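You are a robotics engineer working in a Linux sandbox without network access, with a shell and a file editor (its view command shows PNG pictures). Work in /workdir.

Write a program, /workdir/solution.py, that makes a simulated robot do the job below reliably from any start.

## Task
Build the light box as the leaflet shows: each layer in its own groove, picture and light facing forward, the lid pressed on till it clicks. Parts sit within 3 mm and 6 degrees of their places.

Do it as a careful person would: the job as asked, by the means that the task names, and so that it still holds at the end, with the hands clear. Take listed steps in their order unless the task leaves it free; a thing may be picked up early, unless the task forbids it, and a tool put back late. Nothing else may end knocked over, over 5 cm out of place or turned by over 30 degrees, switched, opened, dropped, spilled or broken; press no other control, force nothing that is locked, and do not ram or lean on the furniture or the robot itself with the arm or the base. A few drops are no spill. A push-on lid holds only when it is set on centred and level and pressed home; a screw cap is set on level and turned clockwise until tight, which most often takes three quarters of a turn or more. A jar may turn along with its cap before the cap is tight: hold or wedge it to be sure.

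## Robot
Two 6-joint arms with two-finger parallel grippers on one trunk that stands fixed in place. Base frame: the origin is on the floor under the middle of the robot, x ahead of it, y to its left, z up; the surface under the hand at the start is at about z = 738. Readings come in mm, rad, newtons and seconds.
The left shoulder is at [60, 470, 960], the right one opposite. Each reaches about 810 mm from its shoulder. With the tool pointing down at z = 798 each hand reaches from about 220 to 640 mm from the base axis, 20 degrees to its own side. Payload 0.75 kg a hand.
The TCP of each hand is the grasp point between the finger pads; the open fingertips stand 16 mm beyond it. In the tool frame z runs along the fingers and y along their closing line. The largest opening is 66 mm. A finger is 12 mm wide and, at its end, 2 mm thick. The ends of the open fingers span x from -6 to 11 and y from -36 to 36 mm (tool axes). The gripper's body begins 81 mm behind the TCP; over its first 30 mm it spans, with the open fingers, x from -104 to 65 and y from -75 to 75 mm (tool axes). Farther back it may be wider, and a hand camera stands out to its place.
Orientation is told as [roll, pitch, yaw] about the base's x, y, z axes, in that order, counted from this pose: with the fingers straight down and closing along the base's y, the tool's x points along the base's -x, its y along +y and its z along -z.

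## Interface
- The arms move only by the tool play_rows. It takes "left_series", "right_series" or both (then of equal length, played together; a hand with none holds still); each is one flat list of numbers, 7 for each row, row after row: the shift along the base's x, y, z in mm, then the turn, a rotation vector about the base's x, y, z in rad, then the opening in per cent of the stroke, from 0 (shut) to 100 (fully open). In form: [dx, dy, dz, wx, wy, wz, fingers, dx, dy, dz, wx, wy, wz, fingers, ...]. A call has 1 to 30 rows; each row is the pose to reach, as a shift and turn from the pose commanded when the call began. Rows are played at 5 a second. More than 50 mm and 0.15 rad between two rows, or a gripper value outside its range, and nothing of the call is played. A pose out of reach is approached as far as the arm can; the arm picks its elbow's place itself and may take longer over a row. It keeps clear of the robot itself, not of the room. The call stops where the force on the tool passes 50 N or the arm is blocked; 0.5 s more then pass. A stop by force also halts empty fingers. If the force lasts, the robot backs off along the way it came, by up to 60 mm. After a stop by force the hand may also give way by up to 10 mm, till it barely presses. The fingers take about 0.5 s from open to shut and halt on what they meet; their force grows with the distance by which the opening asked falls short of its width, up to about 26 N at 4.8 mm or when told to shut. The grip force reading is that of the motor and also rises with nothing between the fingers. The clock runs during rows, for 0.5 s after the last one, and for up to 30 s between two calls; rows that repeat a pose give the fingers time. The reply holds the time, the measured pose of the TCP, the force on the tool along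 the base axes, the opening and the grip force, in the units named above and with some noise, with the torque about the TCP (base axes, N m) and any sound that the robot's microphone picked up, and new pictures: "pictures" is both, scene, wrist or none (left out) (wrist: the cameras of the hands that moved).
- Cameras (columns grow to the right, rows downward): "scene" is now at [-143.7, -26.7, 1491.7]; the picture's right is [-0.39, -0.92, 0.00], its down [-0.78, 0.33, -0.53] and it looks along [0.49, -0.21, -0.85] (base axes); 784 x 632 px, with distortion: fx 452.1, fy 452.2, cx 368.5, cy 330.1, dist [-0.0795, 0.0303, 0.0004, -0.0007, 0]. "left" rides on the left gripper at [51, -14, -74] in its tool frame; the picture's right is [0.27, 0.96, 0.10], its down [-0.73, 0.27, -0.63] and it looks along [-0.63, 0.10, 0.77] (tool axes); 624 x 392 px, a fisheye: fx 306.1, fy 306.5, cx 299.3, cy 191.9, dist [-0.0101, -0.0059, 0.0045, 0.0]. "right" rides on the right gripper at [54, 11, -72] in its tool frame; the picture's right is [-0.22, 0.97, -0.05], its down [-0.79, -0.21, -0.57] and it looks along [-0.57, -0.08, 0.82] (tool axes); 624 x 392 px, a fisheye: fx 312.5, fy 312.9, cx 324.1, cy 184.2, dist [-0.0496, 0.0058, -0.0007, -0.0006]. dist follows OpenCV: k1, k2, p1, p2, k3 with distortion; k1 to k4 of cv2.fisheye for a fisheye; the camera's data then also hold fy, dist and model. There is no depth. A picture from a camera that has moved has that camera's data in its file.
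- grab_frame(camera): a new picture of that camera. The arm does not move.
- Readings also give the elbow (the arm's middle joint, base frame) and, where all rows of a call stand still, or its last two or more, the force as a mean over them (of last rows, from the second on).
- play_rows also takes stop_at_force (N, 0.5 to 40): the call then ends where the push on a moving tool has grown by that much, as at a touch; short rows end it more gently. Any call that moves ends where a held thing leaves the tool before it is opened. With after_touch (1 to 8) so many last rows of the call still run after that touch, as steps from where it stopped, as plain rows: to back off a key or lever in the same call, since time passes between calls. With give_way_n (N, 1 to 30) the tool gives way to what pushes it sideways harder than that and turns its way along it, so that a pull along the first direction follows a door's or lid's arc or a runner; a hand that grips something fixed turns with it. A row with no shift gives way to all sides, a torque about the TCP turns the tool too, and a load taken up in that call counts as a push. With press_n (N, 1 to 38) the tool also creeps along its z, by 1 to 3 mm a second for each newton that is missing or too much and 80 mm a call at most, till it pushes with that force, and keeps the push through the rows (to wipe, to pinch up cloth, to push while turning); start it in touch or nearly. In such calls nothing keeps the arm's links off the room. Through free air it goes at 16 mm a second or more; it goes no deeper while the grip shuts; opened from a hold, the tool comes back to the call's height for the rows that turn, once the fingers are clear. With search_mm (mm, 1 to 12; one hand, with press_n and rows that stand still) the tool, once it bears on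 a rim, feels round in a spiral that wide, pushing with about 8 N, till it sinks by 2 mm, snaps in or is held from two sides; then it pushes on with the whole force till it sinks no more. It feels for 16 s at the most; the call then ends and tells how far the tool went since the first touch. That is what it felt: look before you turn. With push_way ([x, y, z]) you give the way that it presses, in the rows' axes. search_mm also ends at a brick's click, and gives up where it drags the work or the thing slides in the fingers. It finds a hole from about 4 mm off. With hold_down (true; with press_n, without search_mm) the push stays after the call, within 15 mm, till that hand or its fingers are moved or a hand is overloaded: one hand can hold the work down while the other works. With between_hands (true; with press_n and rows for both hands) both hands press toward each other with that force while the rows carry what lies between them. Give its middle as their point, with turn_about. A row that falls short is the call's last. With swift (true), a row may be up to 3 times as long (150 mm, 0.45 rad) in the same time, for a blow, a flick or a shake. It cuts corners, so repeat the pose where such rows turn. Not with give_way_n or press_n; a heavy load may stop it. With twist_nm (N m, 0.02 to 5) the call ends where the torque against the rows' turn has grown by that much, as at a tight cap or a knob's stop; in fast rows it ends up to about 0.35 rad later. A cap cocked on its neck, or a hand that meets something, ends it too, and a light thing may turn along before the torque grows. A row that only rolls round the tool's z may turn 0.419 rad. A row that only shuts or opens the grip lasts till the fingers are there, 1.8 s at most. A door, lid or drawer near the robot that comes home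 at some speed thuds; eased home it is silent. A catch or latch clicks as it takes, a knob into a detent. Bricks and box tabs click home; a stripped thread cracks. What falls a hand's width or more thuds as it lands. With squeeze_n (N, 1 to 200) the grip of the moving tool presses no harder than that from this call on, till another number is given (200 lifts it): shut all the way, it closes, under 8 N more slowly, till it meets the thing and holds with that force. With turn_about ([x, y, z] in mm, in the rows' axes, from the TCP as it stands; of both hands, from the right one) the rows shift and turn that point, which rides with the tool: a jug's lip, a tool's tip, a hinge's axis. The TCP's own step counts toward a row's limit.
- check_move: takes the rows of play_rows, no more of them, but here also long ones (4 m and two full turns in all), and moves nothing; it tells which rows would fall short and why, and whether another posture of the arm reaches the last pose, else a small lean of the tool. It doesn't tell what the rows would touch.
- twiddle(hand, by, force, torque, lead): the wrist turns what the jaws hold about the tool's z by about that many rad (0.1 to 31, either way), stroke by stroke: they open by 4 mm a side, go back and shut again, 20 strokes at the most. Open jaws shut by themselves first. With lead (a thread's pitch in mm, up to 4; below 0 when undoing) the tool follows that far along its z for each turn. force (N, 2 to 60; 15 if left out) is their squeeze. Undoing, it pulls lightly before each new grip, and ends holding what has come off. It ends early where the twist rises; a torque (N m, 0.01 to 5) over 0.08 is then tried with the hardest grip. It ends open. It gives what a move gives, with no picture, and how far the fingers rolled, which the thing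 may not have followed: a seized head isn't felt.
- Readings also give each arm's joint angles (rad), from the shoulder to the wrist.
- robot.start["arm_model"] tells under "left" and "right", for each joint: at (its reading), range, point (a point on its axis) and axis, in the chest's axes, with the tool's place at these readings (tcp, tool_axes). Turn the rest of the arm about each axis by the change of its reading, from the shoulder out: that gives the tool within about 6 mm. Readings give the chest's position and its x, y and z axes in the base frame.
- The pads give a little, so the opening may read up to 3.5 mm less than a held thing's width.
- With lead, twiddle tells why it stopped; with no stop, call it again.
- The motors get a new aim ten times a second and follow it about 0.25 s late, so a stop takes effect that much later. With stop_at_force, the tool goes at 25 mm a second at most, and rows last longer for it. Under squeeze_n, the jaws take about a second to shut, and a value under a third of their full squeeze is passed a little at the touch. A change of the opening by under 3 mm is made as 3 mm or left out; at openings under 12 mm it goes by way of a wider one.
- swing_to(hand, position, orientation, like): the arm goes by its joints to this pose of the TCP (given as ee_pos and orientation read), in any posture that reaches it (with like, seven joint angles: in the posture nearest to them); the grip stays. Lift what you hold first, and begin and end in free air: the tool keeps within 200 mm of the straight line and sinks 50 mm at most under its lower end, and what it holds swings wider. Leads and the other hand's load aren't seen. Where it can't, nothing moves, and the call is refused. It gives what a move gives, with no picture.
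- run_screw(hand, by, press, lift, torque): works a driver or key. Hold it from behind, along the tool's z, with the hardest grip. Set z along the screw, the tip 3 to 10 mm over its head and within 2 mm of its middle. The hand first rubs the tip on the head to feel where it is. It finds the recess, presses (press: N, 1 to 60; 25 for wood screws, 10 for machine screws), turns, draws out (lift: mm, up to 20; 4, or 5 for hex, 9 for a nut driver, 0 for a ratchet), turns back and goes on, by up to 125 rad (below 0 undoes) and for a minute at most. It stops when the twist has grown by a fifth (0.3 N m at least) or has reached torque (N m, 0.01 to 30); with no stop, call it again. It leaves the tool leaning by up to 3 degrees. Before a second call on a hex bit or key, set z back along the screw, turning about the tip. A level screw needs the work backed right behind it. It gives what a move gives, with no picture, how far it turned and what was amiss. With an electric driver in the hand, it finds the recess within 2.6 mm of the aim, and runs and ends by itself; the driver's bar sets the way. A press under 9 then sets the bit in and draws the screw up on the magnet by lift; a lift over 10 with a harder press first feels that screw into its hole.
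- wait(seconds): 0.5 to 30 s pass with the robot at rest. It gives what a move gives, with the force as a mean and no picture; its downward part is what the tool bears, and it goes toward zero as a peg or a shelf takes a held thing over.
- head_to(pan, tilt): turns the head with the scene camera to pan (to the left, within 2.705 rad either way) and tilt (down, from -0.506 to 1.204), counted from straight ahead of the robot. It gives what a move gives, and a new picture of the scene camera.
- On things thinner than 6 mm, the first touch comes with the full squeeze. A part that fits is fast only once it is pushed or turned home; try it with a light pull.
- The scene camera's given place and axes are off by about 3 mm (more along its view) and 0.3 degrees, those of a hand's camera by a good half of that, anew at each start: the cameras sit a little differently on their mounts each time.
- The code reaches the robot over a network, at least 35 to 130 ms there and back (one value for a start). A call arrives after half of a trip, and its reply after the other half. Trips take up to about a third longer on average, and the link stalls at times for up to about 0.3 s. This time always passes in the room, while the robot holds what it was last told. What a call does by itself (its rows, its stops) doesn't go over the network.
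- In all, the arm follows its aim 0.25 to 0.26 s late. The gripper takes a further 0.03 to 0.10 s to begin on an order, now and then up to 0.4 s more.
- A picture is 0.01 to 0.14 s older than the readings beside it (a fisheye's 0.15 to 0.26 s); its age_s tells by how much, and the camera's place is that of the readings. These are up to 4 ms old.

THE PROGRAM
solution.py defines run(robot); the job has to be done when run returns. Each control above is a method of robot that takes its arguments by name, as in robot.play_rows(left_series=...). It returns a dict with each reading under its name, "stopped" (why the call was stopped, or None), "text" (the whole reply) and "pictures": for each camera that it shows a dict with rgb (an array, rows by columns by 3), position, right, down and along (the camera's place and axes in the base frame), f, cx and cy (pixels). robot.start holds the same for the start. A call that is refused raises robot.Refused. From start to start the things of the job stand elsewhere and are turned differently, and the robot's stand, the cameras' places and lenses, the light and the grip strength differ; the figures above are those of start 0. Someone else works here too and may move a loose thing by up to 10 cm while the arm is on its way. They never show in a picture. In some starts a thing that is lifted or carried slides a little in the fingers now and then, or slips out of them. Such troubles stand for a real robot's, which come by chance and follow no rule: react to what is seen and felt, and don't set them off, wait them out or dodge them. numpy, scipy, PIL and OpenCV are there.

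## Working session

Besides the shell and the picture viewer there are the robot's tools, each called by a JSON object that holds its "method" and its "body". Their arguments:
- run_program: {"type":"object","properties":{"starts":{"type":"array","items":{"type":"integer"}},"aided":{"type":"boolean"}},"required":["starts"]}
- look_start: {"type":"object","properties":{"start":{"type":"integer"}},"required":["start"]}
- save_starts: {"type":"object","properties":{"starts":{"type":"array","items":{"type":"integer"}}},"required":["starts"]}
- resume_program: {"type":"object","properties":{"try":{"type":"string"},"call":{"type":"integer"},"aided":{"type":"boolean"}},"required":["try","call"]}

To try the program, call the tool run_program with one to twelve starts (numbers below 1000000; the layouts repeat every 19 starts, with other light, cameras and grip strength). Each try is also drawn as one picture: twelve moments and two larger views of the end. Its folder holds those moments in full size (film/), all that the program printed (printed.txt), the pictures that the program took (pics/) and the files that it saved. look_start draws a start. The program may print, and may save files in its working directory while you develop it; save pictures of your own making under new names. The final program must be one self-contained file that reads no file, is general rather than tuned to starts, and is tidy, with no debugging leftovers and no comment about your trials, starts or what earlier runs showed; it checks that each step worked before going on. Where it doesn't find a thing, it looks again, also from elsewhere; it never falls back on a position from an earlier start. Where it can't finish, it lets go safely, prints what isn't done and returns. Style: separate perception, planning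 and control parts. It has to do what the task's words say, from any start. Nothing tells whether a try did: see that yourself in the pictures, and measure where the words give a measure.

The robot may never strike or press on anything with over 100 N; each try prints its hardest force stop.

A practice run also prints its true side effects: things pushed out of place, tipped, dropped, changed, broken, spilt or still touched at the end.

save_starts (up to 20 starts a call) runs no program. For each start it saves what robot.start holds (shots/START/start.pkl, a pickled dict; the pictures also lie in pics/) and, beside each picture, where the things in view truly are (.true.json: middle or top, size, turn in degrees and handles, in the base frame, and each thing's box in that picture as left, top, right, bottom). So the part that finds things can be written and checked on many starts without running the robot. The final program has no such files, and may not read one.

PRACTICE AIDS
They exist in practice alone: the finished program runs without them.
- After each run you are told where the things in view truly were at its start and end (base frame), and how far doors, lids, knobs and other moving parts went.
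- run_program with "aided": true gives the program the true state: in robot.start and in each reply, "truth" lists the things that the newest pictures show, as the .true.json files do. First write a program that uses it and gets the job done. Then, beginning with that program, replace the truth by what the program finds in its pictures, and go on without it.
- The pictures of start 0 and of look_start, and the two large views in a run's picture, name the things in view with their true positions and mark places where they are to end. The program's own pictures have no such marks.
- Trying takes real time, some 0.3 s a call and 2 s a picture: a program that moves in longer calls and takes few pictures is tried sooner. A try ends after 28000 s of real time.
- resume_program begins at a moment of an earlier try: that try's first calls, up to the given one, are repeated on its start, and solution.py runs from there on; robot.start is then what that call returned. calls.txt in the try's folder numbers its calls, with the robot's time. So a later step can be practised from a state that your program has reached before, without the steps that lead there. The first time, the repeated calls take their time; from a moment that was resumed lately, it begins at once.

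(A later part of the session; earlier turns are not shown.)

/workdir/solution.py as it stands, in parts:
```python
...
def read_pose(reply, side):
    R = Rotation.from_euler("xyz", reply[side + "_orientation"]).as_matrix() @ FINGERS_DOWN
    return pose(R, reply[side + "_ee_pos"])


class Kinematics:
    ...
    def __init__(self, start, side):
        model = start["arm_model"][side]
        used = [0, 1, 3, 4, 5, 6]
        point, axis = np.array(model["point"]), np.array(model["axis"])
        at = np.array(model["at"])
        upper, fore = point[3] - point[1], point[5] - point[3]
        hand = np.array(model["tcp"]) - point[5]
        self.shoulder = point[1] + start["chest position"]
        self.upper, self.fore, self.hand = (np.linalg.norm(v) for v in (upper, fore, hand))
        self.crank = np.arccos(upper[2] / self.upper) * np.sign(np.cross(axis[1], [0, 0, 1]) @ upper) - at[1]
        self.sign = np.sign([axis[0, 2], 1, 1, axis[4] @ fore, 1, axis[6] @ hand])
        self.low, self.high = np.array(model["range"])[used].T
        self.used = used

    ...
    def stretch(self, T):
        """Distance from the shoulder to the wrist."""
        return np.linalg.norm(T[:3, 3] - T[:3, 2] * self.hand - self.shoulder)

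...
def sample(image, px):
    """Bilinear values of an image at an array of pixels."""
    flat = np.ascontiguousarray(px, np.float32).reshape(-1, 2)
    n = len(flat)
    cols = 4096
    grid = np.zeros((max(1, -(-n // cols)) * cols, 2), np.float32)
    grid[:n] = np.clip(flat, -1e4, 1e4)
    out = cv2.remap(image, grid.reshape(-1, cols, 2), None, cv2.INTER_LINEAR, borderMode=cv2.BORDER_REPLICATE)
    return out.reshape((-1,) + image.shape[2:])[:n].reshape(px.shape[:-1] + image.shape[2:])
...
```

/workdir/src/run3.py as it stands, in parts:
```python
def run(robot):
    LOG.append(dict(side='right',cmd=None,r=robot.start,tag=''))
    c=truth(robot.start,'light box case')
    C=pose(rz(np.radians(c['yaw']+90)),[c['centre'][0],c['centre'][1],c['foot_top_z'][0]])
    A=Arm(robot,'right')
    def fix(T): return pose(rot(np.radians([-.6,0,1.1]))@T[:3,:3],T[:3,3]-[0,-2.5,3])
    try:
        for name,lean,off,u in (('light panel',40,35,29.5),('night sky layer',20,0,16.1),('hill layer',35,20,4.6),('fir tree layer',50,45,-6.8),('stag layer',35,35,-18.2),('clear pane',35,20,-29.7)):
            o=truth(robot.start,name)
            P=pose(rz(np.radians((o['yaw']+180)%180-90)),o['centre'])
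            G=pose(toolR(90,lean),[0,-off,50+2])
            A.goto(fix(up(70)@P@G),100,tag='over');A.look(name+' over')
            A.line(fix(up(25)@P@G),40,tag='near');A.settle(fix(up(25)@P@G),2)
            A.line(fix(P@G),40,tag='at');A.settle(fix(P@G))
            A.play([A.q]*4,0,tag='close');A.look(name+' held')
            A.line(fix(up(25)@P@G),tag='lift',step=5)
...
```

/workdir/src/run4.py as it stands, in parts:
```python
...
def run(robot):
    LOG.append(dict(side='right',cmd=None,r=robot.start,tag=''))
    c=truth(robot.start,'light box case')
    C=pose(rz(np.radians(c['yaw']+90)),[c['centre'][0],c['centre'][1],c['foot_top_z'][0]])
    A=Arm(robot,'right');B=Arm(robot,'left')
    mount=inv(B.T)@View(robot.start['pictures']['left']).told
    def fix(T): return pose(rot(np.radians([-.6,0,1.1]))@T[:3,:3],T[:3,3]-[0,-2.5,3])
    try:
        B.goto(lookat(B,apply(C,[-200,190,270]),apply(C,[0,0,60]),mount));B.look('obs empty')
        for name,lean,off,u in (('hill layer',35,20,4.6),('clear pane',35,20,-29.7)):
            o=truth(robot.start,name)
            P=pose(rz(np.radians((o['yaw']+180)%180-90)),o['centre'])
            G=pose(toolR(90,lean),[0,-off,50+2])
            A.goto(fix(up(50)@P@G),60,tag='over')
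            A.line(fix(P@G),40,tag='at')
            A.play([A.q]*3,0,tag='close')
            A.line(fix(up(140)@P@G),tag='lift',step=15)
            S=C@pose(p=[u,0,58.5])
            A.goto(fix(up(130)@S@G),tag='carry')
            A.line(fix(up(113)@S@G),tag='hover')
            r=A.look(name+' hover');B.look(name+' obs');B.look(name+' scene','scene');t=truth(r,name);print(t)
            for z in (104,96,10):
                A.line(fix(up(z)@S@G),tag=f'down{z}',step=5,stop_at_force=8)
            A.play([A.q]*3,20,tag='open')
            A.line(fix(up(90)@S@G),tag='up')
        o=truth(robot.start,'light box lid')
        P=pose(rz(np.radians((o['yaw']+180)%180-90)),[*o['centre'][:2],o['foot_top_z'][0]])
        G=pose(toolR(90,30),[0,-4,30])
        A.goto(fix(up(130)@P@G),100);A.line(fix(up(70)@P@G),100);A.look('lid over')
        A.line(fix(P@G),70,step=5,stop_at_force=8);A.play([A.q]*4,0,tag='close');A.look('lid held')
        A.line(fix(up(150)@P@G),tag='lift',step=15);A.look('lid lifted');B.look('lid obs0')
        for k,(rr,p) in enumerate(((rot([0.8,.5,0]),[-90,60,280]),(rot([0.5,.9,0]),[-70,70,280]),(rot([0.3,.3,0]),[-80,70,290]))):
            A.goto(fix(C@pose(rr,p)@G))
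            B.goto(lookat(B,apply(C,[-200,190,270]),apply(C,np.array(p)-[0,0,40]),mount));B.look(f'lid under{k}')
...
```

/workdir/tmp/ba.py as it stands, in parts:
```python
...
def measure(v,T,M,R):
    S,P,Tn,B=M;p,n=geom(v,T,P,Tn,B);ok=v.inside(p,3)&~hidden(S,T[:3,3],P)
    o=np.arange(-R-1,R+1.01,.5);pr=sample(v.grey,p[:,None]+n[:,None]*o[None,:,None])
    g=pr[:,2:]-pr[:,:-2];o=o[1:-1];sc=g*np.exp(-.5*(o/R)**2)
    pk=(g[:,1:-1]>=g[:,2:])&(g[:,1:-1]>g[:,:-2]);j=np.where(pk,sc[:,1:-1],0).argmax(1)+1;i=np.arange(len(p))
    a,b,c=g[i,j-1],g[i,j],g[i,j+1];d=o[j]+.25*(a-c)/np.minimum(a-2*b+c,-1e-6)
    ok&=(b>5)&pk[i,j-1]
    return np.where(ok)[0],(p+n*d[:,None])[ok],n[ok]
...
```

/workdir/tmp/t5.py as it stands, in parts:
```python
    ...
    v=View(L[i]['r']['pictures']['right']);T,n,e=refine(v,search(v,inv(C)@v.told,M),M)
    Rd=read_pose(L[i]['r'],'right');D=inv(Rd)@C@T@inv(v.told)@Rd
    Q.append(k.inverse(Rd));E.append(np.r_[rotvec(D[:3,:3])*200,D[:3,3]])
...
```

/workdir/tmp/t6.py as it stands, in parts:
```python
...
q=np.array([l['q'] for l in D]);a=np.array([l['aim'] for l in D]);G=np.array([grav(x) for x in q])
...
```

```bash
cd /workdir
cat > src/a_geometry.py <<'E'
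"""Builds the light box: six layers go into their grooves, back to front, and the lid is pressed on.

The parts of this file: geometry, models of the kit and the hand, perception, planning, control, the job.
Lengths are in mm and angles in rad. The axes of the case and of every part in its place are
x from the front to the back, y to the left and z up; the origin is the middle of the underside.
"""
import heapq
import itertools
from collections import namedtuple

import cv2
import numpy as np
from scipy import ndimage
from scipy.spatial import ConvexHull
from scipy.spatial.distance import cdist
from scipy.spatial.transform import Rotation

DEG = np.pi / 180
X, Y, Z = np.eye(3)
FINGERS_DOWN = np.diag([-1.0, 1.0, -1.0])


class Trouble(Exception):
    """A step did not work."""


# ======================================================================== geometry

def rot(vector):
    return cv2.Rodrigues(np.asarray(vector, float))[0]


def rotvec(matrix):
    return Rotation.from_matrix(matrix).as_rotvec()


def rx(a):
    c, s = np.cos(a), np.sin(a)
    return np.array([[1, 0, 0], [0, c, -s], [0, s, c]])


def ry(a):
    c, s = np.cos(a), np.sin(a)
    return np.array([[c, 0, s], [0, 1, 0], [-s, 0, c]])


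def rz(a):
    c, s = np.cos(a), np.sin(a)
    return np.array([[c, -s, 0], [s, c, 0], [0, 0, 1]])


def pose(R=None, p=(0, 0, 0)):
    T = np.eye(4)
    if R is not None:
        T[:3, :3] = R
    T[:3, 3] = p
    return T


def shift(x=0.0, y=0.0, z=0.0):
    return pose(p=(x, y, z))


def inv(T):
    return pose(T[:3, :3].T, -T[:3, :3].T @ T[:3, 3])


def apply(T, points):
    return np.asarray(points, float) @ T[:3, :3].T + T[:3, 3]


def norm(v):
    return np.linalg.norm(v, axis=-1)


def unit(v):
    v = np.asarray(v, float)
    return v / np.maximum(norm(v), 1e-12)[..., None]


def twist(T):
    """Turn and shift of a pose as six numbers."""
    return np.r_[rotvec(T[:3, :3]), T[:3, 3]]


def untwist(d):
    return pose(rot(d[:3]), d[3:6])


def blend(A, B, share):
    """The pose at a share of the straight way from A to B."""
    return A @ untwist(twist(inv(A) @ B) * share)


def heading(T):
    return np.arctan2(-T[0, 1], T[1, 1])


def upright(T):
    return pose(rz(heading(T)), T[:3, 3])


def tilt(T):
    return np.arccos(np.clip(T[2, 2], -1, 1))


def corners(low, high):
    return np.array(list(itertools.product(*zip(low, high))), float)


def grid(*axes):
    return np.stack(np.meshgrid(*axes, indexing="ij"), -1).reshape(-1, len(axes)).astype(float)


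class Kinematics:
    """Closed-form model of one arm. Joints: waist, shoulder, elbow, forearm roll, wrist bend, wrist roll."""

    JOINTS = [0, 1, 3, 4, 5, 6]

    def __init__(self, start, side):
        model = start["arm_model"][side]
        point, axis = np.array(model["point"]), np.array(model["axis"])
        upper, fore, hand = point[3] - point[1], point[5] - point[3], np.array(model["tcp"]) - point[5]
        self.shoulder = point[1] + start["chest position"]
        self.upper, self.fore, self.hand = norm(upper), norm(fore), norm(hand)
        self.crank = np.arctan2(np.cross(axis[1], Z) @ upper, upper[2]) - model["at"][1]
        self.sign = np.sign([axis[0, 2], 1, 1, axis[4] @ fore, 1, axis[6] @ hand])
        self.low, self.high = np.array(model["range"])[self.JOINTS].T

    def joints(self, reading):
        return np.array(reading)[self.JOINTS] * self.sign

    def links(self, q):
        """Elbow point, wrist point and tool pose."""
        waist = rz(q[0])
        elbow = self.shoulder + waist @ ry(q[1] + self.crank)[:, 2] * self.upper
        forearm = waist @ ry(q[1] + q[2])
        wrist = elbow + forearm[:, 2] * self.fore
        R = forearm @ rz(q[3]) @ ry(q[4]) @ rz(q[5])
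        return elbow, wrist, pose(R, wrist + R[:, 2] * self.hand)

    def forward(self, q):
        return self.links(q)[2]

    def to_wrist(self, T):
        return T[:3, 3] - T[:3, 2] * self.hand - self.shoulder

    def spare(self, T):
        """How much farther the arm could stretch."""
        return self.upper + self.fore - norm(self.to_wrist(T))

    def inverse(self, T):
        """Joints for a tool pose with the elbow up; for a pose out of reach, those of the stretched arm."""
        w = self.to_wrist(T)
        a, b = self.upper, self.fore
        d = min(max(norm(w), 60.0), a + b - 0.5)
        slope = np.arctan2(np.hypot(w[0], w[1]), w[2])
        q0 = np.arctan2(w[1], w[0])
        q1 = slope - np.arccos((a * a + d * d - b * b) / (2 * a * d)) - self.crank
        q2 = slope + np.arccos((b * b + d * d - a * a) / (2 * b * d)) - q1
        M = (rz(q0) @ ry(q1 + q2)).T @ T[:3, :3]
        bend = np.arccos(min(max(M[2, 2], -1.0), 1.0))
        return np.array([q0, q1, q2, np.arctan2(M[1, 2], M[0, 2]), bend, np.arctan2(M[2, 1], -M[2, 0])])

    def jacobian(self, q):
        """Twist of the tool, in its own axes, for each joint."""
        back = inv(self.forward(q))
        return np.column_stack([twist(back @ self.forward(q + step)) / 1e-5 for step in np.eye(6) * 1e-5])

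    def load(self, q):
        """The arm's own weight on each joint, about 1 when it is large."""
        def energy(joints):
            elbow, wrist, T = self.links(joints)
            return elbow[2] + 1.4 * wrist[2] + 72 * T[2, 2]
        rest = energy(q)
        return np.array([rest - energy(q + step) for step in np.eye(6) * 1e-5]) / 1e-5 / [700, 700, 400, 70, 70, 70]


E
cat > src/b_models.py <<'E'
# ======================================================================== models of the kit and the hand
# Sizes of the kit are those at scale 1; its scale is measured with the cameras.

CASE_HALF = np.array([41.8, 75.0])
CASE_HEIGHT = 111.3
CASE_WALL = 3.6
CASE_FLOOR = 9.5
FUNNEL_DEPTH = 7.7
RIB_TIP, RIB_FACE, GROOVE_BED = 62.9, 61.1, 67.7
Groove = namedtuple("Groove", "x mouth width")
GROOVES = [Groove(29.5, 11.2, 6.5)] + [Groove(16.12 - 11.45 * i, 7.8, 3.1) for i in range(5)]

LAYER_HALF, LAYER_HEIGHT = 66.8, 100.2
THICKNESS = {"panel": 5.6, "night": 2.2, "hill": 2.2, "fir": 2.2, "stag": 2.2, "pane": 1.8}
PICTURES = ("night", "hill", "fir", "stag")
HOLDER_HALF, HOLDER_HEIGHT = np.array([9.0, 40.0]), 17.0

LID_HALF = np.array([46.3, 79.4])
LID_HEIGHT, LID_SKIRT = 12.2, 8.9
KNOB_RADIUS, KNOB_TOP = 11.1, 29.0

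STROKE = 66.0
FINGERTIP = 16.0


def hull(points):
    """Bounding planes of a convex solid."""
    return np.unique(ConvexHull(points).equations.round(6), axis=0)


class Shape:
    """Convex solids, and points on the edges of their faces.

    An edge point counts while its own face is seen and the face beyond the edge is turned
    toward the eye by less than `limit` (0: only as an outline). `look` names what the own face
    looks like, and `span` is the face's width, which has to fill a few pixels.
    """

    FIELDS = ("point", "step", "inward", "face", "beyond", "limit", "span", "weight", "look")

    def __init__(self):
        self.solids, self.rows = [], []

    def edge(self, a, b, inward, face, beyond, look, count, limit=0.0, span=1e3, weight=1.0):
        a, b = np.array(a, float), np.array(b, float)
        for share in (np.arange(count) + 1) / (count + 1):
            self.rows.append((a + (b - a) * share, (b - a) / count, inward, face, beyond, limit, span, weight, look))

    def prism(self, outline, bottom, top, look, spacing, hidden_foot=0.0):
        """An upright prism on a counter-clockwise outline."""
        outline = np.column_stack([outline, np.zeros(len(outline))])
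        self.solids.append(hull(np.vstack([outline + Z * bottom, outline + Z * top])))
        sides = np.roll(outline, -1, 0) - outline
        normals = unit(np.cross(sides, Z))
        rising = max(2, int((top - bottom) / spacing))
        for i, (a, side, normal) in enumerate(zip(outline, sides, normals)):
            count = max(2, int(norm(side) / spacing))
            span = min(np.ptp(outline @ normal), top - bottom)
            weight = 3.0 if norm(side) < 0.1 * np.ptp(outline @ normal) else 1.0
            for height, cap in ((top, Z), (bottom, -Z)):
                ends = a + Z * height, a + side + Z * height
                self.edge(*ends, -normal, cap, normal, look, count, weight=weight)
                self.edge(*ends, -cap, normal, cap, look, count, weight=weight)
                self.edge(*ends, -normal, cap, -normal, "crease", count, span=span, weight=0.5 * weight)
            ends = a + Z * bottom, a + Z * top
            self.edge(*ends, unit(side), normal, normals[i - 1], look, rising)
            self.edge(*ends, -unit(sides[i - 1]), normals[i - 1], normal, look, rising)

    def done(self):
        for name, column in zip(self.FIELDS, zip(*self.rows)):
            setattr(self, name, np.array(column))
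        return self


def rectangle(half):
    return np.array([(1, -1), (1, 1), (-1, 1), (-1, -1)]) * np.asarray(half)


def case_shape():
    shape = Shape()
    (d, w), top, low = CASE_HALF, CASE_HEIGHT, CASE_HEIGHT - FUNNEL_DEPTH
    back, mouth = d - CASE_WALL, w - CASE_WALL
    shape.solids += [hull(corners((back, -w, 0), (d, w, top))), hull(corners((-d, -w, 0), (d, w, CASE_FLOOR)))]

    def outline(a, b, one, other, count):
        shape.edge(a, b, -other, one, other, "darker", count)
        shape.edge(a, b, -one, other, one, "darker", count)

    outline((d, -w, top), (d, w, top), Z, X, 24)
    for s in (-1, 1):
        out = s * Y
        outline((s * d, -60, 0), (s * d, 60, 0), -Z, s * X, 14)
        outline((-28, s * w, 0), (28, s * w, 0), -Z, out, 8)
        outline((-d, s * w, top), (d, s * w, top), Z, out, 16)
        for end in (-1, 1):
            outline((end * d, s * w, 8), (end * d, s * w, top), end * X, out, 14)
        shape.solids.append(hull(np.vstack([corners((-d, s * GROOVE_BED, 0), (d, s * w, low)),
                                            corners((-d, s * mouth, top), (d, s * w, top))])))
        shape.edge((-d, s * GROOVE_BED, 12), (-d, s * GROOVE_BED, low), -out, -X, Z, "brighter", 12, 2, 7)
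        shape.edge((-d, s * RIB_FACE, 12), (-d, s * RIB_FACE, low), out, -X, -out, "brighter", 10, span=7)
        bounds = [Groove(back, 0, 0)] + GROOVES + [Groove(-d, 0, 0)]
        for behind, before in zip(bounds, bounds[1:]):
            a, b = before.x + before.mouth / 2, behind.x - behind.mouth / 2
            a_low, b_low = before.x + before.width / 2, behind.x - behind.width / 2
            shape.solids.append(hull(np.vstack([corners((a_low, s * RIB_FACE, 0), (b_low, s * mouth, low)),
                                                corners((a, s * RIB_TIP, top), (b, s * mouth, top))])))
            for x, x_low, inward, groove in ((a, a_low, X, before), (b, b_low, -X, behind)):
                if x > -d:
                    shape.edge((x, s * RIB_TIP, top), (x, s * mouth, top), inward, Z, Z, "brighter", 3, 2, 4.5)
                if groove.width:
                    shape.edge((x_low, s * RIB_FACE, 15), (x_low, s * RIB_FACE, low), inward,
                               unit(-0.3 * out - inward), -inward, "brighter", 5, 0.05, weight=0.6)
            shape.edge((a, s * mouth, top), (b, s * mouth, top), -out, Z, Z, "brighter", 2, 2)
            shape.edge((a, s * RIB_TIP, top), (b, s * RIB_TIP, top), out, Z, Z, "brighter", 2, 2)
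    return shape.done()


def layer_shape(name):
    shape = Shape()
    shape.prism(rectangle((THICKNESS[name] / 2, LAYER_HALF)), 0, LAYER_HEIGHT, name, 4.5)
    return shape.done()


def lid_shape():
    shape = Shape()
    shape.prism(rectangle(LID_HALF), 0, LID_HEIGHT, "black", 4.0)
    around = np.arange(20) * 18 * DEG
    shape.prism(KNOB_RADIUS * np.column_stack([np.cos(around), np.sin(around)]), LID_HEIGHT, KNOB_TOP, "brass", 4.0)
    return shape.done()


def holder_shape():
    shape = Shape()
    shape.solids.append(hull(corners((*-HOLDER_HALF, -1), (*HOLDER_HALF, HOLDER_HEIGHT))))
    return shape


def hand_shape(width):
    """What a hand hides from a camera, with the fingers that far apart."""
    shape = Shape()
    for s in (-1, 1):
        inner = s * width / 2
        shape.solids.append(hull(np.vstack([corners((-7, inner + s * 0.8, 17), (7, inner + s * 4, 17)),
                                            corners((-26, inner + s * 6, -45), (26, inner + s * 27, -45))])))
        shape.solids.append(hull(corners((-27, inner + s * 6, -85), (27, inner + s * 37, -34))))
    shape.solids.append(hull(corners((-40, -75, -125), (36, 75, -80))))
    return shape


SHAPES = {name: layer_shape(name) for name in THICKNESS}
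SHAPES.update(case=case_shape(), lid=lid_shape(), holder=holder_shape())


def extent(name):
    """Lowest and highest corner of the box around a part."""
    if name == "case":
        return np.array([(*-CASE_HALF, 0), (*CASE_HALF, CASE_HEIGHT)])
    if name == "lid":
        return np.array([(*-LID_HALF, 0), (*LID_HALF, LID_HEIGHT)])
    if name == "holder":
        return np.array([(*-HOLDER_HALF, 0), (*HOLDER_HALF, HOLDER_HEIGHT)])
    return np.array([(-THICKNESS[name] / 2, -LAYER_HALF, 0), (THICKNESS[name] / 2, LAYER_HALF, LAYER_HEIGHT)])


E
cat > src/c_vision.py <<'E'
# ======================================================================== perception: pictures and colours

def sample(image, px):
    """Bilinear values of an image at an array of pixels."""
    flat = np.clip(px, -1e4, 1e4).reshape(-1, 2)
    padded = np.zeros((len(flat) // 2048 + 1, 2048, 2), np.float32)
    padded.reshape(-1, 2)[:len(flat)] = flat
    values = cv2.remap(image, padded, None, cv2.INTER_LINEAR, borderMode=cv2.BORDER_REPLICATE)
    return values.reshape((-1,) + image.shape[2:])[:len(flat)].reshape(px.shape[:-1] + image.shape[2:])


def ramp(value, zero, one):
    return np.clip((value - zero) / (one - zero), 0, 1)


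class View:
    """A picture with its lens. `colour` is balanced so that the room's light grey reads 1."""

    def __init__(self, picture):
        self.height, self.width = picture["rgb"].shape[:2]
        self.focal = np.array([picture["f"], picture.get("fy", picture["f"])])
        self.centre = np.array([picture["cx"], picture["cy"]])
        self.dist = np.array(picture.get("dist", np.zeros(5)), float)
        self.fisheye = picture.get("model") == "fisheye"
        axes = np.column_stack([picture["right"], picture["down"], picture["along"]])
        self.told = pose(Rotation.from_matrix(axes).as_matrix(), picture["position"])
        colour = cv2.GaussianBlur(picture["rgb"].astype(np.float32), (0, 0), 0.6)
        self.colour = colour / self.light_grey(colour[::4, ::4].reshape(-1, 3) + 1)
        self.grey = self.colour.mean(2)

    @staticmethod
    def light_grey(pixels):
        level = pixels.min(1)
        pixels = pixels[level > 0.6 * np.percentile(level, 95)]
        grey = np.median(pixels[pixels.min(1) >= np.median(pixels.min(1))], 0)
        for _ in range(2):
            tint = np.ptp(np.log(pixels / grey), axis=1)
            grey = np.median(pixels[tint <= max(0.1, np.percentile(tint, 20))], 0)
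        return grey

    def bend(self, angle):
        k, a = self.dist, np.minimum(angle * angle, 1.7)
        return 1 + a * (k[0] + a * (k[1] + a * (k[2] + a * k[3])))

    def project(self, points):
        """Pixels of points given in the camera's axes."""
        x, y, z = np.moveaxis(points, -1, 0)
        if self.fisheye:
            r = np.maximum(np.hypot(x, y), 1e-9)
            angle = np.arctan2(r, z)
            gain = angle * self.bend(angle) / r
            a, b = x * gain, y * gain
        else:
            k = self.dist
            x, y = x / np.maximum(z, 1e-3), y / np.maximum(z, 1e-3)
            r = np.minimum(x * x + y * y, 3.0)
            gain = 1 + r * (k[0] + r * (k[1] + r * k[4]))
            a = x * gain + 2 * k[2] * x * y + k[3] * (r + 2 * x * x)
            b = y * gain + 2 * k[3] * x * y + k[2] * (r + 2 * y * y)
        return np.stack([a, b], -1) * self.focal + self.centre

    def pixels(self, points):
        """Pixels of points in the base frame, by the camera's place as told."""
        return self.project(apply(inv(self.told), points))

    def inside(self, px, margin=3):
        within = np.all((px > margin) & (px < np.array([self.width, self.height]) - 1 - margin), -1)
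        return within & (norm(px - self.centre) < 0.48 * self.width) if self.fisheye else within


HUES = {"night": (225, 22, 0.22), "hill": (275, 22, 0.14), "fir": (148, 35, 0.2), "stag": (45, 16, 0.38),
        "brass": (42, 16, 0.4), "wood": (36, 16, 0.2)}


def likeness(look, colour):
    """How much balanced colours look like a material, from 0 to 1."""
    r, g, b = np.moveaxis(colour, -1, 0)
    level = (r + g + b) / 3
    cos, sin = r - (g + b) / 2, (g - b) * 0.866
    tint = np.hypot(cos, sin) / (np.maximum(np.maximum(r, g), b) + 0.05)
    if look in HUES:
        hue, width, least = HUES[look]
        off = np.abs((np.arctan2(sin, cos) / DEG - hue + 180) % 360 - 180)
        return ramp(off, 1.5 * width, 0.8 * width) * ramp(tint, 0.6 * least, 1.3 * least)
    if look == "black":
        return ramp(level, 0.75, 0.55) * ramp(tint, 0.4, 0.25)
    return ramp(level, 0.35, 0.7) * ramp(tint, 0.4, 0.25)


def edge_merit(look, inside, outside):
    """How well the colours on the two sides of an edge suit it."""
    rise = inside.mean(-1) - outside.mean(-1)
    if look == "crease":
        return np.ones_like(rise)
    if look == "brighter":
        return 1.0 * (rise > 0)
    if look == "darker":
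        return (rise < 0) * (0.3 + 0.7 * ramp(inside.mean(-1), 0.9, 0.6))
    if look == "black":
        return likeness(look, inside) * np.where(rise < 0, 1.0, 0.6)
    if look in HUES:
        own = likeness(look, inside) * (1 - 0.7 * likeness(look, outside))
        return own if look == "brass" else np.maximum(own, 0.1 + 0.25 * likeness("pale", inside))
    return 0.25 + 0.75 * likeness("pale", inside)


# ======================================================================== perception: fitting shapes to edges

class Frame:
    """A pose, parent @ T @ tail, that a fit may adjust between T and tail.

    `spread` holds the standard deviations of turn, shift and scale there, or is a square root of their covariance.
    """

    def __init__(self, T, spread=(), parent=None, tail=np.eye(4)):
        self.T, self.parent, self.tail = T, parent, tail
        spread = np.array(spread, float)
        spread = np.diag(spread)[:, spread > 0] if spread.ndim == 1 else spread
        self.basis = np.vstack([spread, np.zeros((7 - len(spread), spread.shape[1]))])
        self.x = np.zeros(spread.shape[1])
        self.covariance = self.basis @ self.basis.T

    def local(self):
        return self.T @ untwist(self.basis @ self.x) @ self.tail

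    def world(self):
        return self.local() if self.parent is None else self.parent.world() @ self.local()

    def growth(self):
        return 1 + self.basis[6] @ self.x


Body = namedtuple("Body", "shape frame scale")
Shot = namedtuple("Shot", "view frame")
Match = namedtuple("Match", "share count")


def placing(body):
    return body.frame.world() @ np.diag([body.scale * body.frame.growth()] * 3 + [1.0])


def hidden(bodies, eye, points):
    """Which points have one of the bodies between them and the eye."""
    blocked = np.zeros(len(points), bool)
    points = points + 0.7 * unit(eye - points)
    for body in bodies:
        back = np.linalg.inv(placing(body))
        start = apply(back, points)
        way = apply(back, eye) - start
        for planes in body.shape.solids:
            height, rate = start @ planes[:, :3].T + planes[:, 3] + 0.15, way @ planes[:, :3].T + 1e-9
            cut = -height / rate
            blocked |= np.where(rate < 0, cut, 0).max(1, initial=0) < np.where(rate > 0, cut, 1).min(1, initial=1)
    return blocked


class Trace:
    """The edge points of a body that a shot shows, with their pixels and outward directions."""

    def __init__(self, shot, body, screens):
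        self.shot, self.body = shot, body
        shape, view = body.shape, shot.view
        eye, place = shot.frame.world()[:3, 3], placing(body)
        to_eye = unit(apply(np.linalg.inv(place), eye) - shape.point)
        index = np.flatnonzero(((shape.face * to_eye).sum(1) > 0) & ((shape.beyond * to_eye).sum(1) < shape.limit))
        points = shape.point[index]
        px = self.pixels(points)
        step = (self.pixels(points + 0.1 * shape.step[index]) - px) * 10
        normal = unit(step[:, ::-1] * [-1, 1])
        inward = ((self.pixels(points + 0.1 * shape.inward[index]) - px) * normal).sum(1) * 10
        keep = view.inside(px) & (np.abs(inward) * shape.span[index] > 2.8)
        keep[keep] = ~hidden(screens, eye, apply(place, points[keep]))
        self.points, self.px, self.look = points[keep], px[keep], shape.look[index][keep]
        self.normal = -(normal * np.sign(inward)[:, None])[keep]
        self.weight = (shape.weight[index] * np.minimum(1, norm(step) / 2.5))[keep]

    def pixels(self, points):
        return self.shot.view.project(apply(inv(self.shot.frame.world()) @ placing(self.body), points))

    def offsets(self):
        """How far the points have moved outward since the trace was made."""
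        return ((self.pixels(self.points) - self.px) * self.normal).sum(1)

    def peaks(self, reach, count):
        """Outward offsets and merits of the best edges in the picture near each point."""
        along = np.arange(-reach - 2.5, reach + 2.6, 0.5)
        line = self.px[:, None] + self.normal[:, None] * along[:, None]
        side = (self.normal[:, ::-1] * [-1, 1])[:, None]
        profile = sum(sample(self.shot.view.colour, line + k * side) for k in (-1, 0, 1)) / 3
        slope = norm(profile[:, 2:] - profile[:, :-2])[:, 3:-3]
        before, middle, after = slope[:, :-2], slope[:, 1:-1], slope[:, 2:]
        inside, outside = profile[:, 2:-8], profile[:, 9:-1]
        merit = (middle > before) & (middle >= after)
        merit = merit * middle ** 2 / (middle ** 2 + (0.03 + 0.035 * profile[:, 5:-5].mean(-1)) ** 2)
        for look in set(self.look):
            rows = self.look == look
            merit[rows] *= edge_merit(look, inside[rows], outside[rows])
        merit *= (middle / (ndimage.maximum_filter1d(middle, 11, axis=1) + 1e-6)) ** 0.5
        offset = along[5:-5] + 0.25 * (before - after) / np.minimum(before - 2 * middle + after, -1e-6)
        best = np.argsort(-merit, 1)[:, :count]
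        return np.take_along_axis(offset, best, 1), np.take_along_axis(merit, best, 1)

    def match(self):
        """The share of the visible edge that lies on an edge of the picture, and how much is visible."""
        if not len(self.px):
            return Match(0.0, 0.0)
        offset, merit = self.peaks(2, 2)
        hit = (ramp(merit, 0.1, 0.4) * ramp(np.abs(offset), 1.3, 0.7)).max(1)
        return Match(hit @ self.weight / self.weight.sum(), self.weight.sum())


class Fit:
    """Adjusts frames until the edges of the bodies lie on the edges in the shots."""

    def __init__(self, shots, bodies, frames, screens=()):
        self.shots, self.bodies, self.frames = shots, bodies, frames
        self.screens = list(bodies) + list(screens)
        self.cuts = np.cumsum([len(frame.x) for frame in frames])[:-1]

    def get(self):
        return np.concatenate([frame.x for frame in self.frames])

    def put(self, x):
        for frame, part in zip(self.frames, np.split(x, self.cuts)):
            frame.x = part

    def traces(self):
        return [Trace(shot, body, self.screens) for shot in self.shots for body in self.bodies]

    def jacobian(self, measure):
        x, rest, columns = self.get(), measure(), []
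        for step in np.eye(len(x)) * 1e-3:
            self.put(x + step)
            columns.append((measure() - rest) / 1e-3)
        self.put(x)
        return np.stack(columns, -1)

    def sweep(self, reach):
        """Wide search: slides and turns the edge pattern over the first shot, by up to `reach` pixels."""
        trace = self.traces()[0]
        if len(trace.px) < 10:
            return self
        view = trace.shot.view
        level = np.log(view.grey + 0.1)
        slope = np.dstack([ndimage.gaussian_filter(level, 1.4, order) for order in ((0, 1), (1, 0))])
        slope /= norm(slope)[..., None] + 0.04
        some = slice(None, None, max(1, len(trace.px) // 130))
        sign = np.where(trace.look == "brighter", -1, 1) * trace.weight
        middle = trace.px.mean(0)
        slides = grid(*[np.arange(-reach, reach + 1, 2)] * 2)
        spots, best, target = trace.px - middle, -np.inf, trace.px
        steps = np.arange(-(reach // 16), reach // 16 + 1)
        for turn, zoom in grid(steps * 1.6 * DEG, 1 + steps[np.abs(steps) < 3] * 0.028):
            moved = middle + zoom * spots @ rz(turn)[:2, :2].T
            px = moved[some] + slides[:, None]
            score = (np.einsum("spk,pk->sp", sample(slope, px), trace.normal[some]) * view.inside(px)) @ sign[some]
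            if score.max() > best:
                best, target = score.max(), moved + slides[score.argmax()]
        for _ in range(3):
            J = self.jacobian(lambda: trace.pixels(trace.points).ravel()) / 8
            x, miss = self.get(), (target - trace.pixels(trace.points)).ravel() / 8
            self.put(x + np.linalg.solve(J.T @ J + np.eye(len(x)), J.T @ miss - x))
        return self

    def climb(self, reach, guesses=1, finest=0.7):
        """Lets guesses from the frames' spreads settle on edges within `reach` pixels, and keeps the best."""
        traces = [trace for trace in self.traces() if len(trace.px)]
        if not traces:
            return self
        J = self.jacobian(lambda: np.concatenate([trace.offsets() for trace in traces]))
        found = [trace.peaks(reach, 2 + int(reach) // 6) for trace in traces]
        offset, merit = (np.concatenate(part).astype(np.float32) for part in zip(*found))
        merit *= np.concatenate([trace.weight for trace in traces])[:, None]
        start, size = self.get(), J.shape[1]
        outer = (J[:, :, None] * J[:, None, :]).reshape(len(J), -1)
        room = np.linalg.cholesky(np.linalg.inv(np.eye(size) + J.T @ J / len(J) / (0.6 * reach) ** 2))
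        x = start + np.random.default_rng(0).normal(size=(guesses, size)) @ room.T * (np.arange(guesses) > 0)[:, None]
        for width in np.geomspace(max(finest, min(0.6 * reach, 4.0)), finest, 9):
            miss = offset - ((x - start) @ J.T).astype(np.float32)[..., None]
            pull = merit * np.exp(-0.5 * np.minimum((miss / np.float32(width)) ** 2, 60))
            best = np.argsort(0.5 * (x * x).sum(1) - pull.max(2).sum(1))[:max(1, int(0.6 * len(x)))]
            x, miss, pull = x[best], miss[best], pull[best]
            weight = pull.max(2) / max(width, 1.0) ** 2
            miss = (pull ** 2 * miss).sum(2) / ((pull ** 2).sum(2) + 1e-20)
            stiffness = (weight @ outer).reshape(-1, size, size) + np.eye(size)
            x = x + np.linalg.solve(stiffness, ((weight * miss) @ J - x)[..., None])[..., 0]
        self.put(x[0])
        doubt = np.linalg.inv(stiffness[0])
        for frame, rows in zip(self.frames, np.split(np.arange(size), self.cuts)):
            frame.covariance = frame.basis @ doubt[np.ix_(rows, rows)] @ frame.basis.T
        return self

    def settle(self, reach=4):
        if reach > 8:
            self.climb(reach, 600, 1.3)
        return self.climb(min(reach, 7), 150).climb(3).climb(2)

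    def matches(self):
        return [trace.match() for trace in self.traces()]


E
cat > tmp/dbg.py <<'E'
import pickle,json,glob,time,sys
for _f in sorted(glob.glob('/workdir/src/[a-h]_*.py')): exec(compile(open(_f).read(),_f,'exec'))
np.set_printoptions(precision=2,suppress=True,linewidth=200)
TN={'panel':'light panel','night':'night sky layer','hill':'hill layer','fir':'fir tree layer','stag':'stag layer','pane':'clear pane','lid':'light box lid','case':'light box case'}
def draw(shot,bodies,screens=(),k=2,label=''):
    im=np.clip(shot.view.colour[...,::-1]*170,0,255).astype(np.uint8);im=cv2.resize(im,None,fx=k,fy=k,interpolation=cv2.INTER_CUBIC)
    for b in bodies:
        t=Trace(shot,b,list(bodies)+list(screens))
        if not len(t.px): continue
        o,m=t.peaks(2,2);hit=(ramp(m,.1,.4)*ramp(np.abs(o),1.3,.7)).max(1)
        for p,h in zip(t.px,hit): cv2.circle(im,tuple(np.round(((p+.5)*k-.5)*16).astype(int)),18,(0,255,0) if h>.5 else (0,0,255),-1,cv2.LINE_AA,4)
    cv2.putText(im,label,(10,20),0,.6,(0,255,255),2)
    return im
def tile(ims,n,name='a'):
    h=max(i.shape[0] for i in ims);w=max(i.shape[1] for i in ims)
    ims=[cv2.copyMakeBorder(i,0,h-i.shape[0],0,w-i.shape[1],0) for i in ims]
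    while len(ims)%n: ims.append(ims[0]*0)
    cv2.imwrite(f'/workdir/tmp/{name}.png',np.vstack([np.hstack(ims[j:j+n]) for j in range(0,len(ims),n)]))
def shot_truth(i):
    T={}
    for c in ['left','right','scene']:
        for o in json.load(open(f'/workdir/shots/{i}/pics/000_{c}.true.json'))['things']: T[o['name']]=o
    return T
def tpose(o): return pose(rz((o['yaw']+90)*DEG),[*o['centre'][:2],o['centre'][2]-o['size'][2]/2])
if 'read_pose' not in globals():
  def read_pose(reply, side):
    return pose(Rotation.from_euler("xyz", reply[side + "_orientation"]).as_matrix() @ FINGERS_DOWN, reply[side + "_ee_pos"])
def tw(T): t=twist(T);return np.r_[t[:3]/DEG,t[3:]]
E
cat > tmp/t7.py <<'E'
exec(open('tmp/dbg.py').read())
ims=[]
L4=pickle.load(open('runs/004_start0/log.pkl','rb'));L5=pickle.load(open('runs/005_start0/log.pkl','rb'))
D=[(pickle.load(open(f'shots/{i}/start.pkl','rb')),h) for i,h in ((0,'left'),(2,'left'),(9,'right'),(17,'left'))]+[(L4[53]['r'],'right'),(L5[53]['r'],'right')]
for r,h in D:
    v=View(r['pictures'][h]);T=read_pose(r,h);b=Body(hand_shape(r[h+'_grip_width']),Frame(T),1)
    a=grid(np.arange(-1.1,1.1,.02),np.arange(-.7,.7,.02));t=norm(a)+1e-9;d=np.c_[a*(np.sin(t)/t)[:,None],np.cos(t)]*300
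    hid=hidden([b],v.told[:3,3],apply(v.told,d));im=np.ascontiguousarray(r['pictures'][h]['rgb'][...,::-1])
    for p in v.project(d[hid]): cv2.circle(im,tuple(p.round().astype(int)),1,(0,0,255),-1)
    ims.append(im)
tile(ims,3)
E
python3 tmp/t7.py
```

```text
(no output)
```

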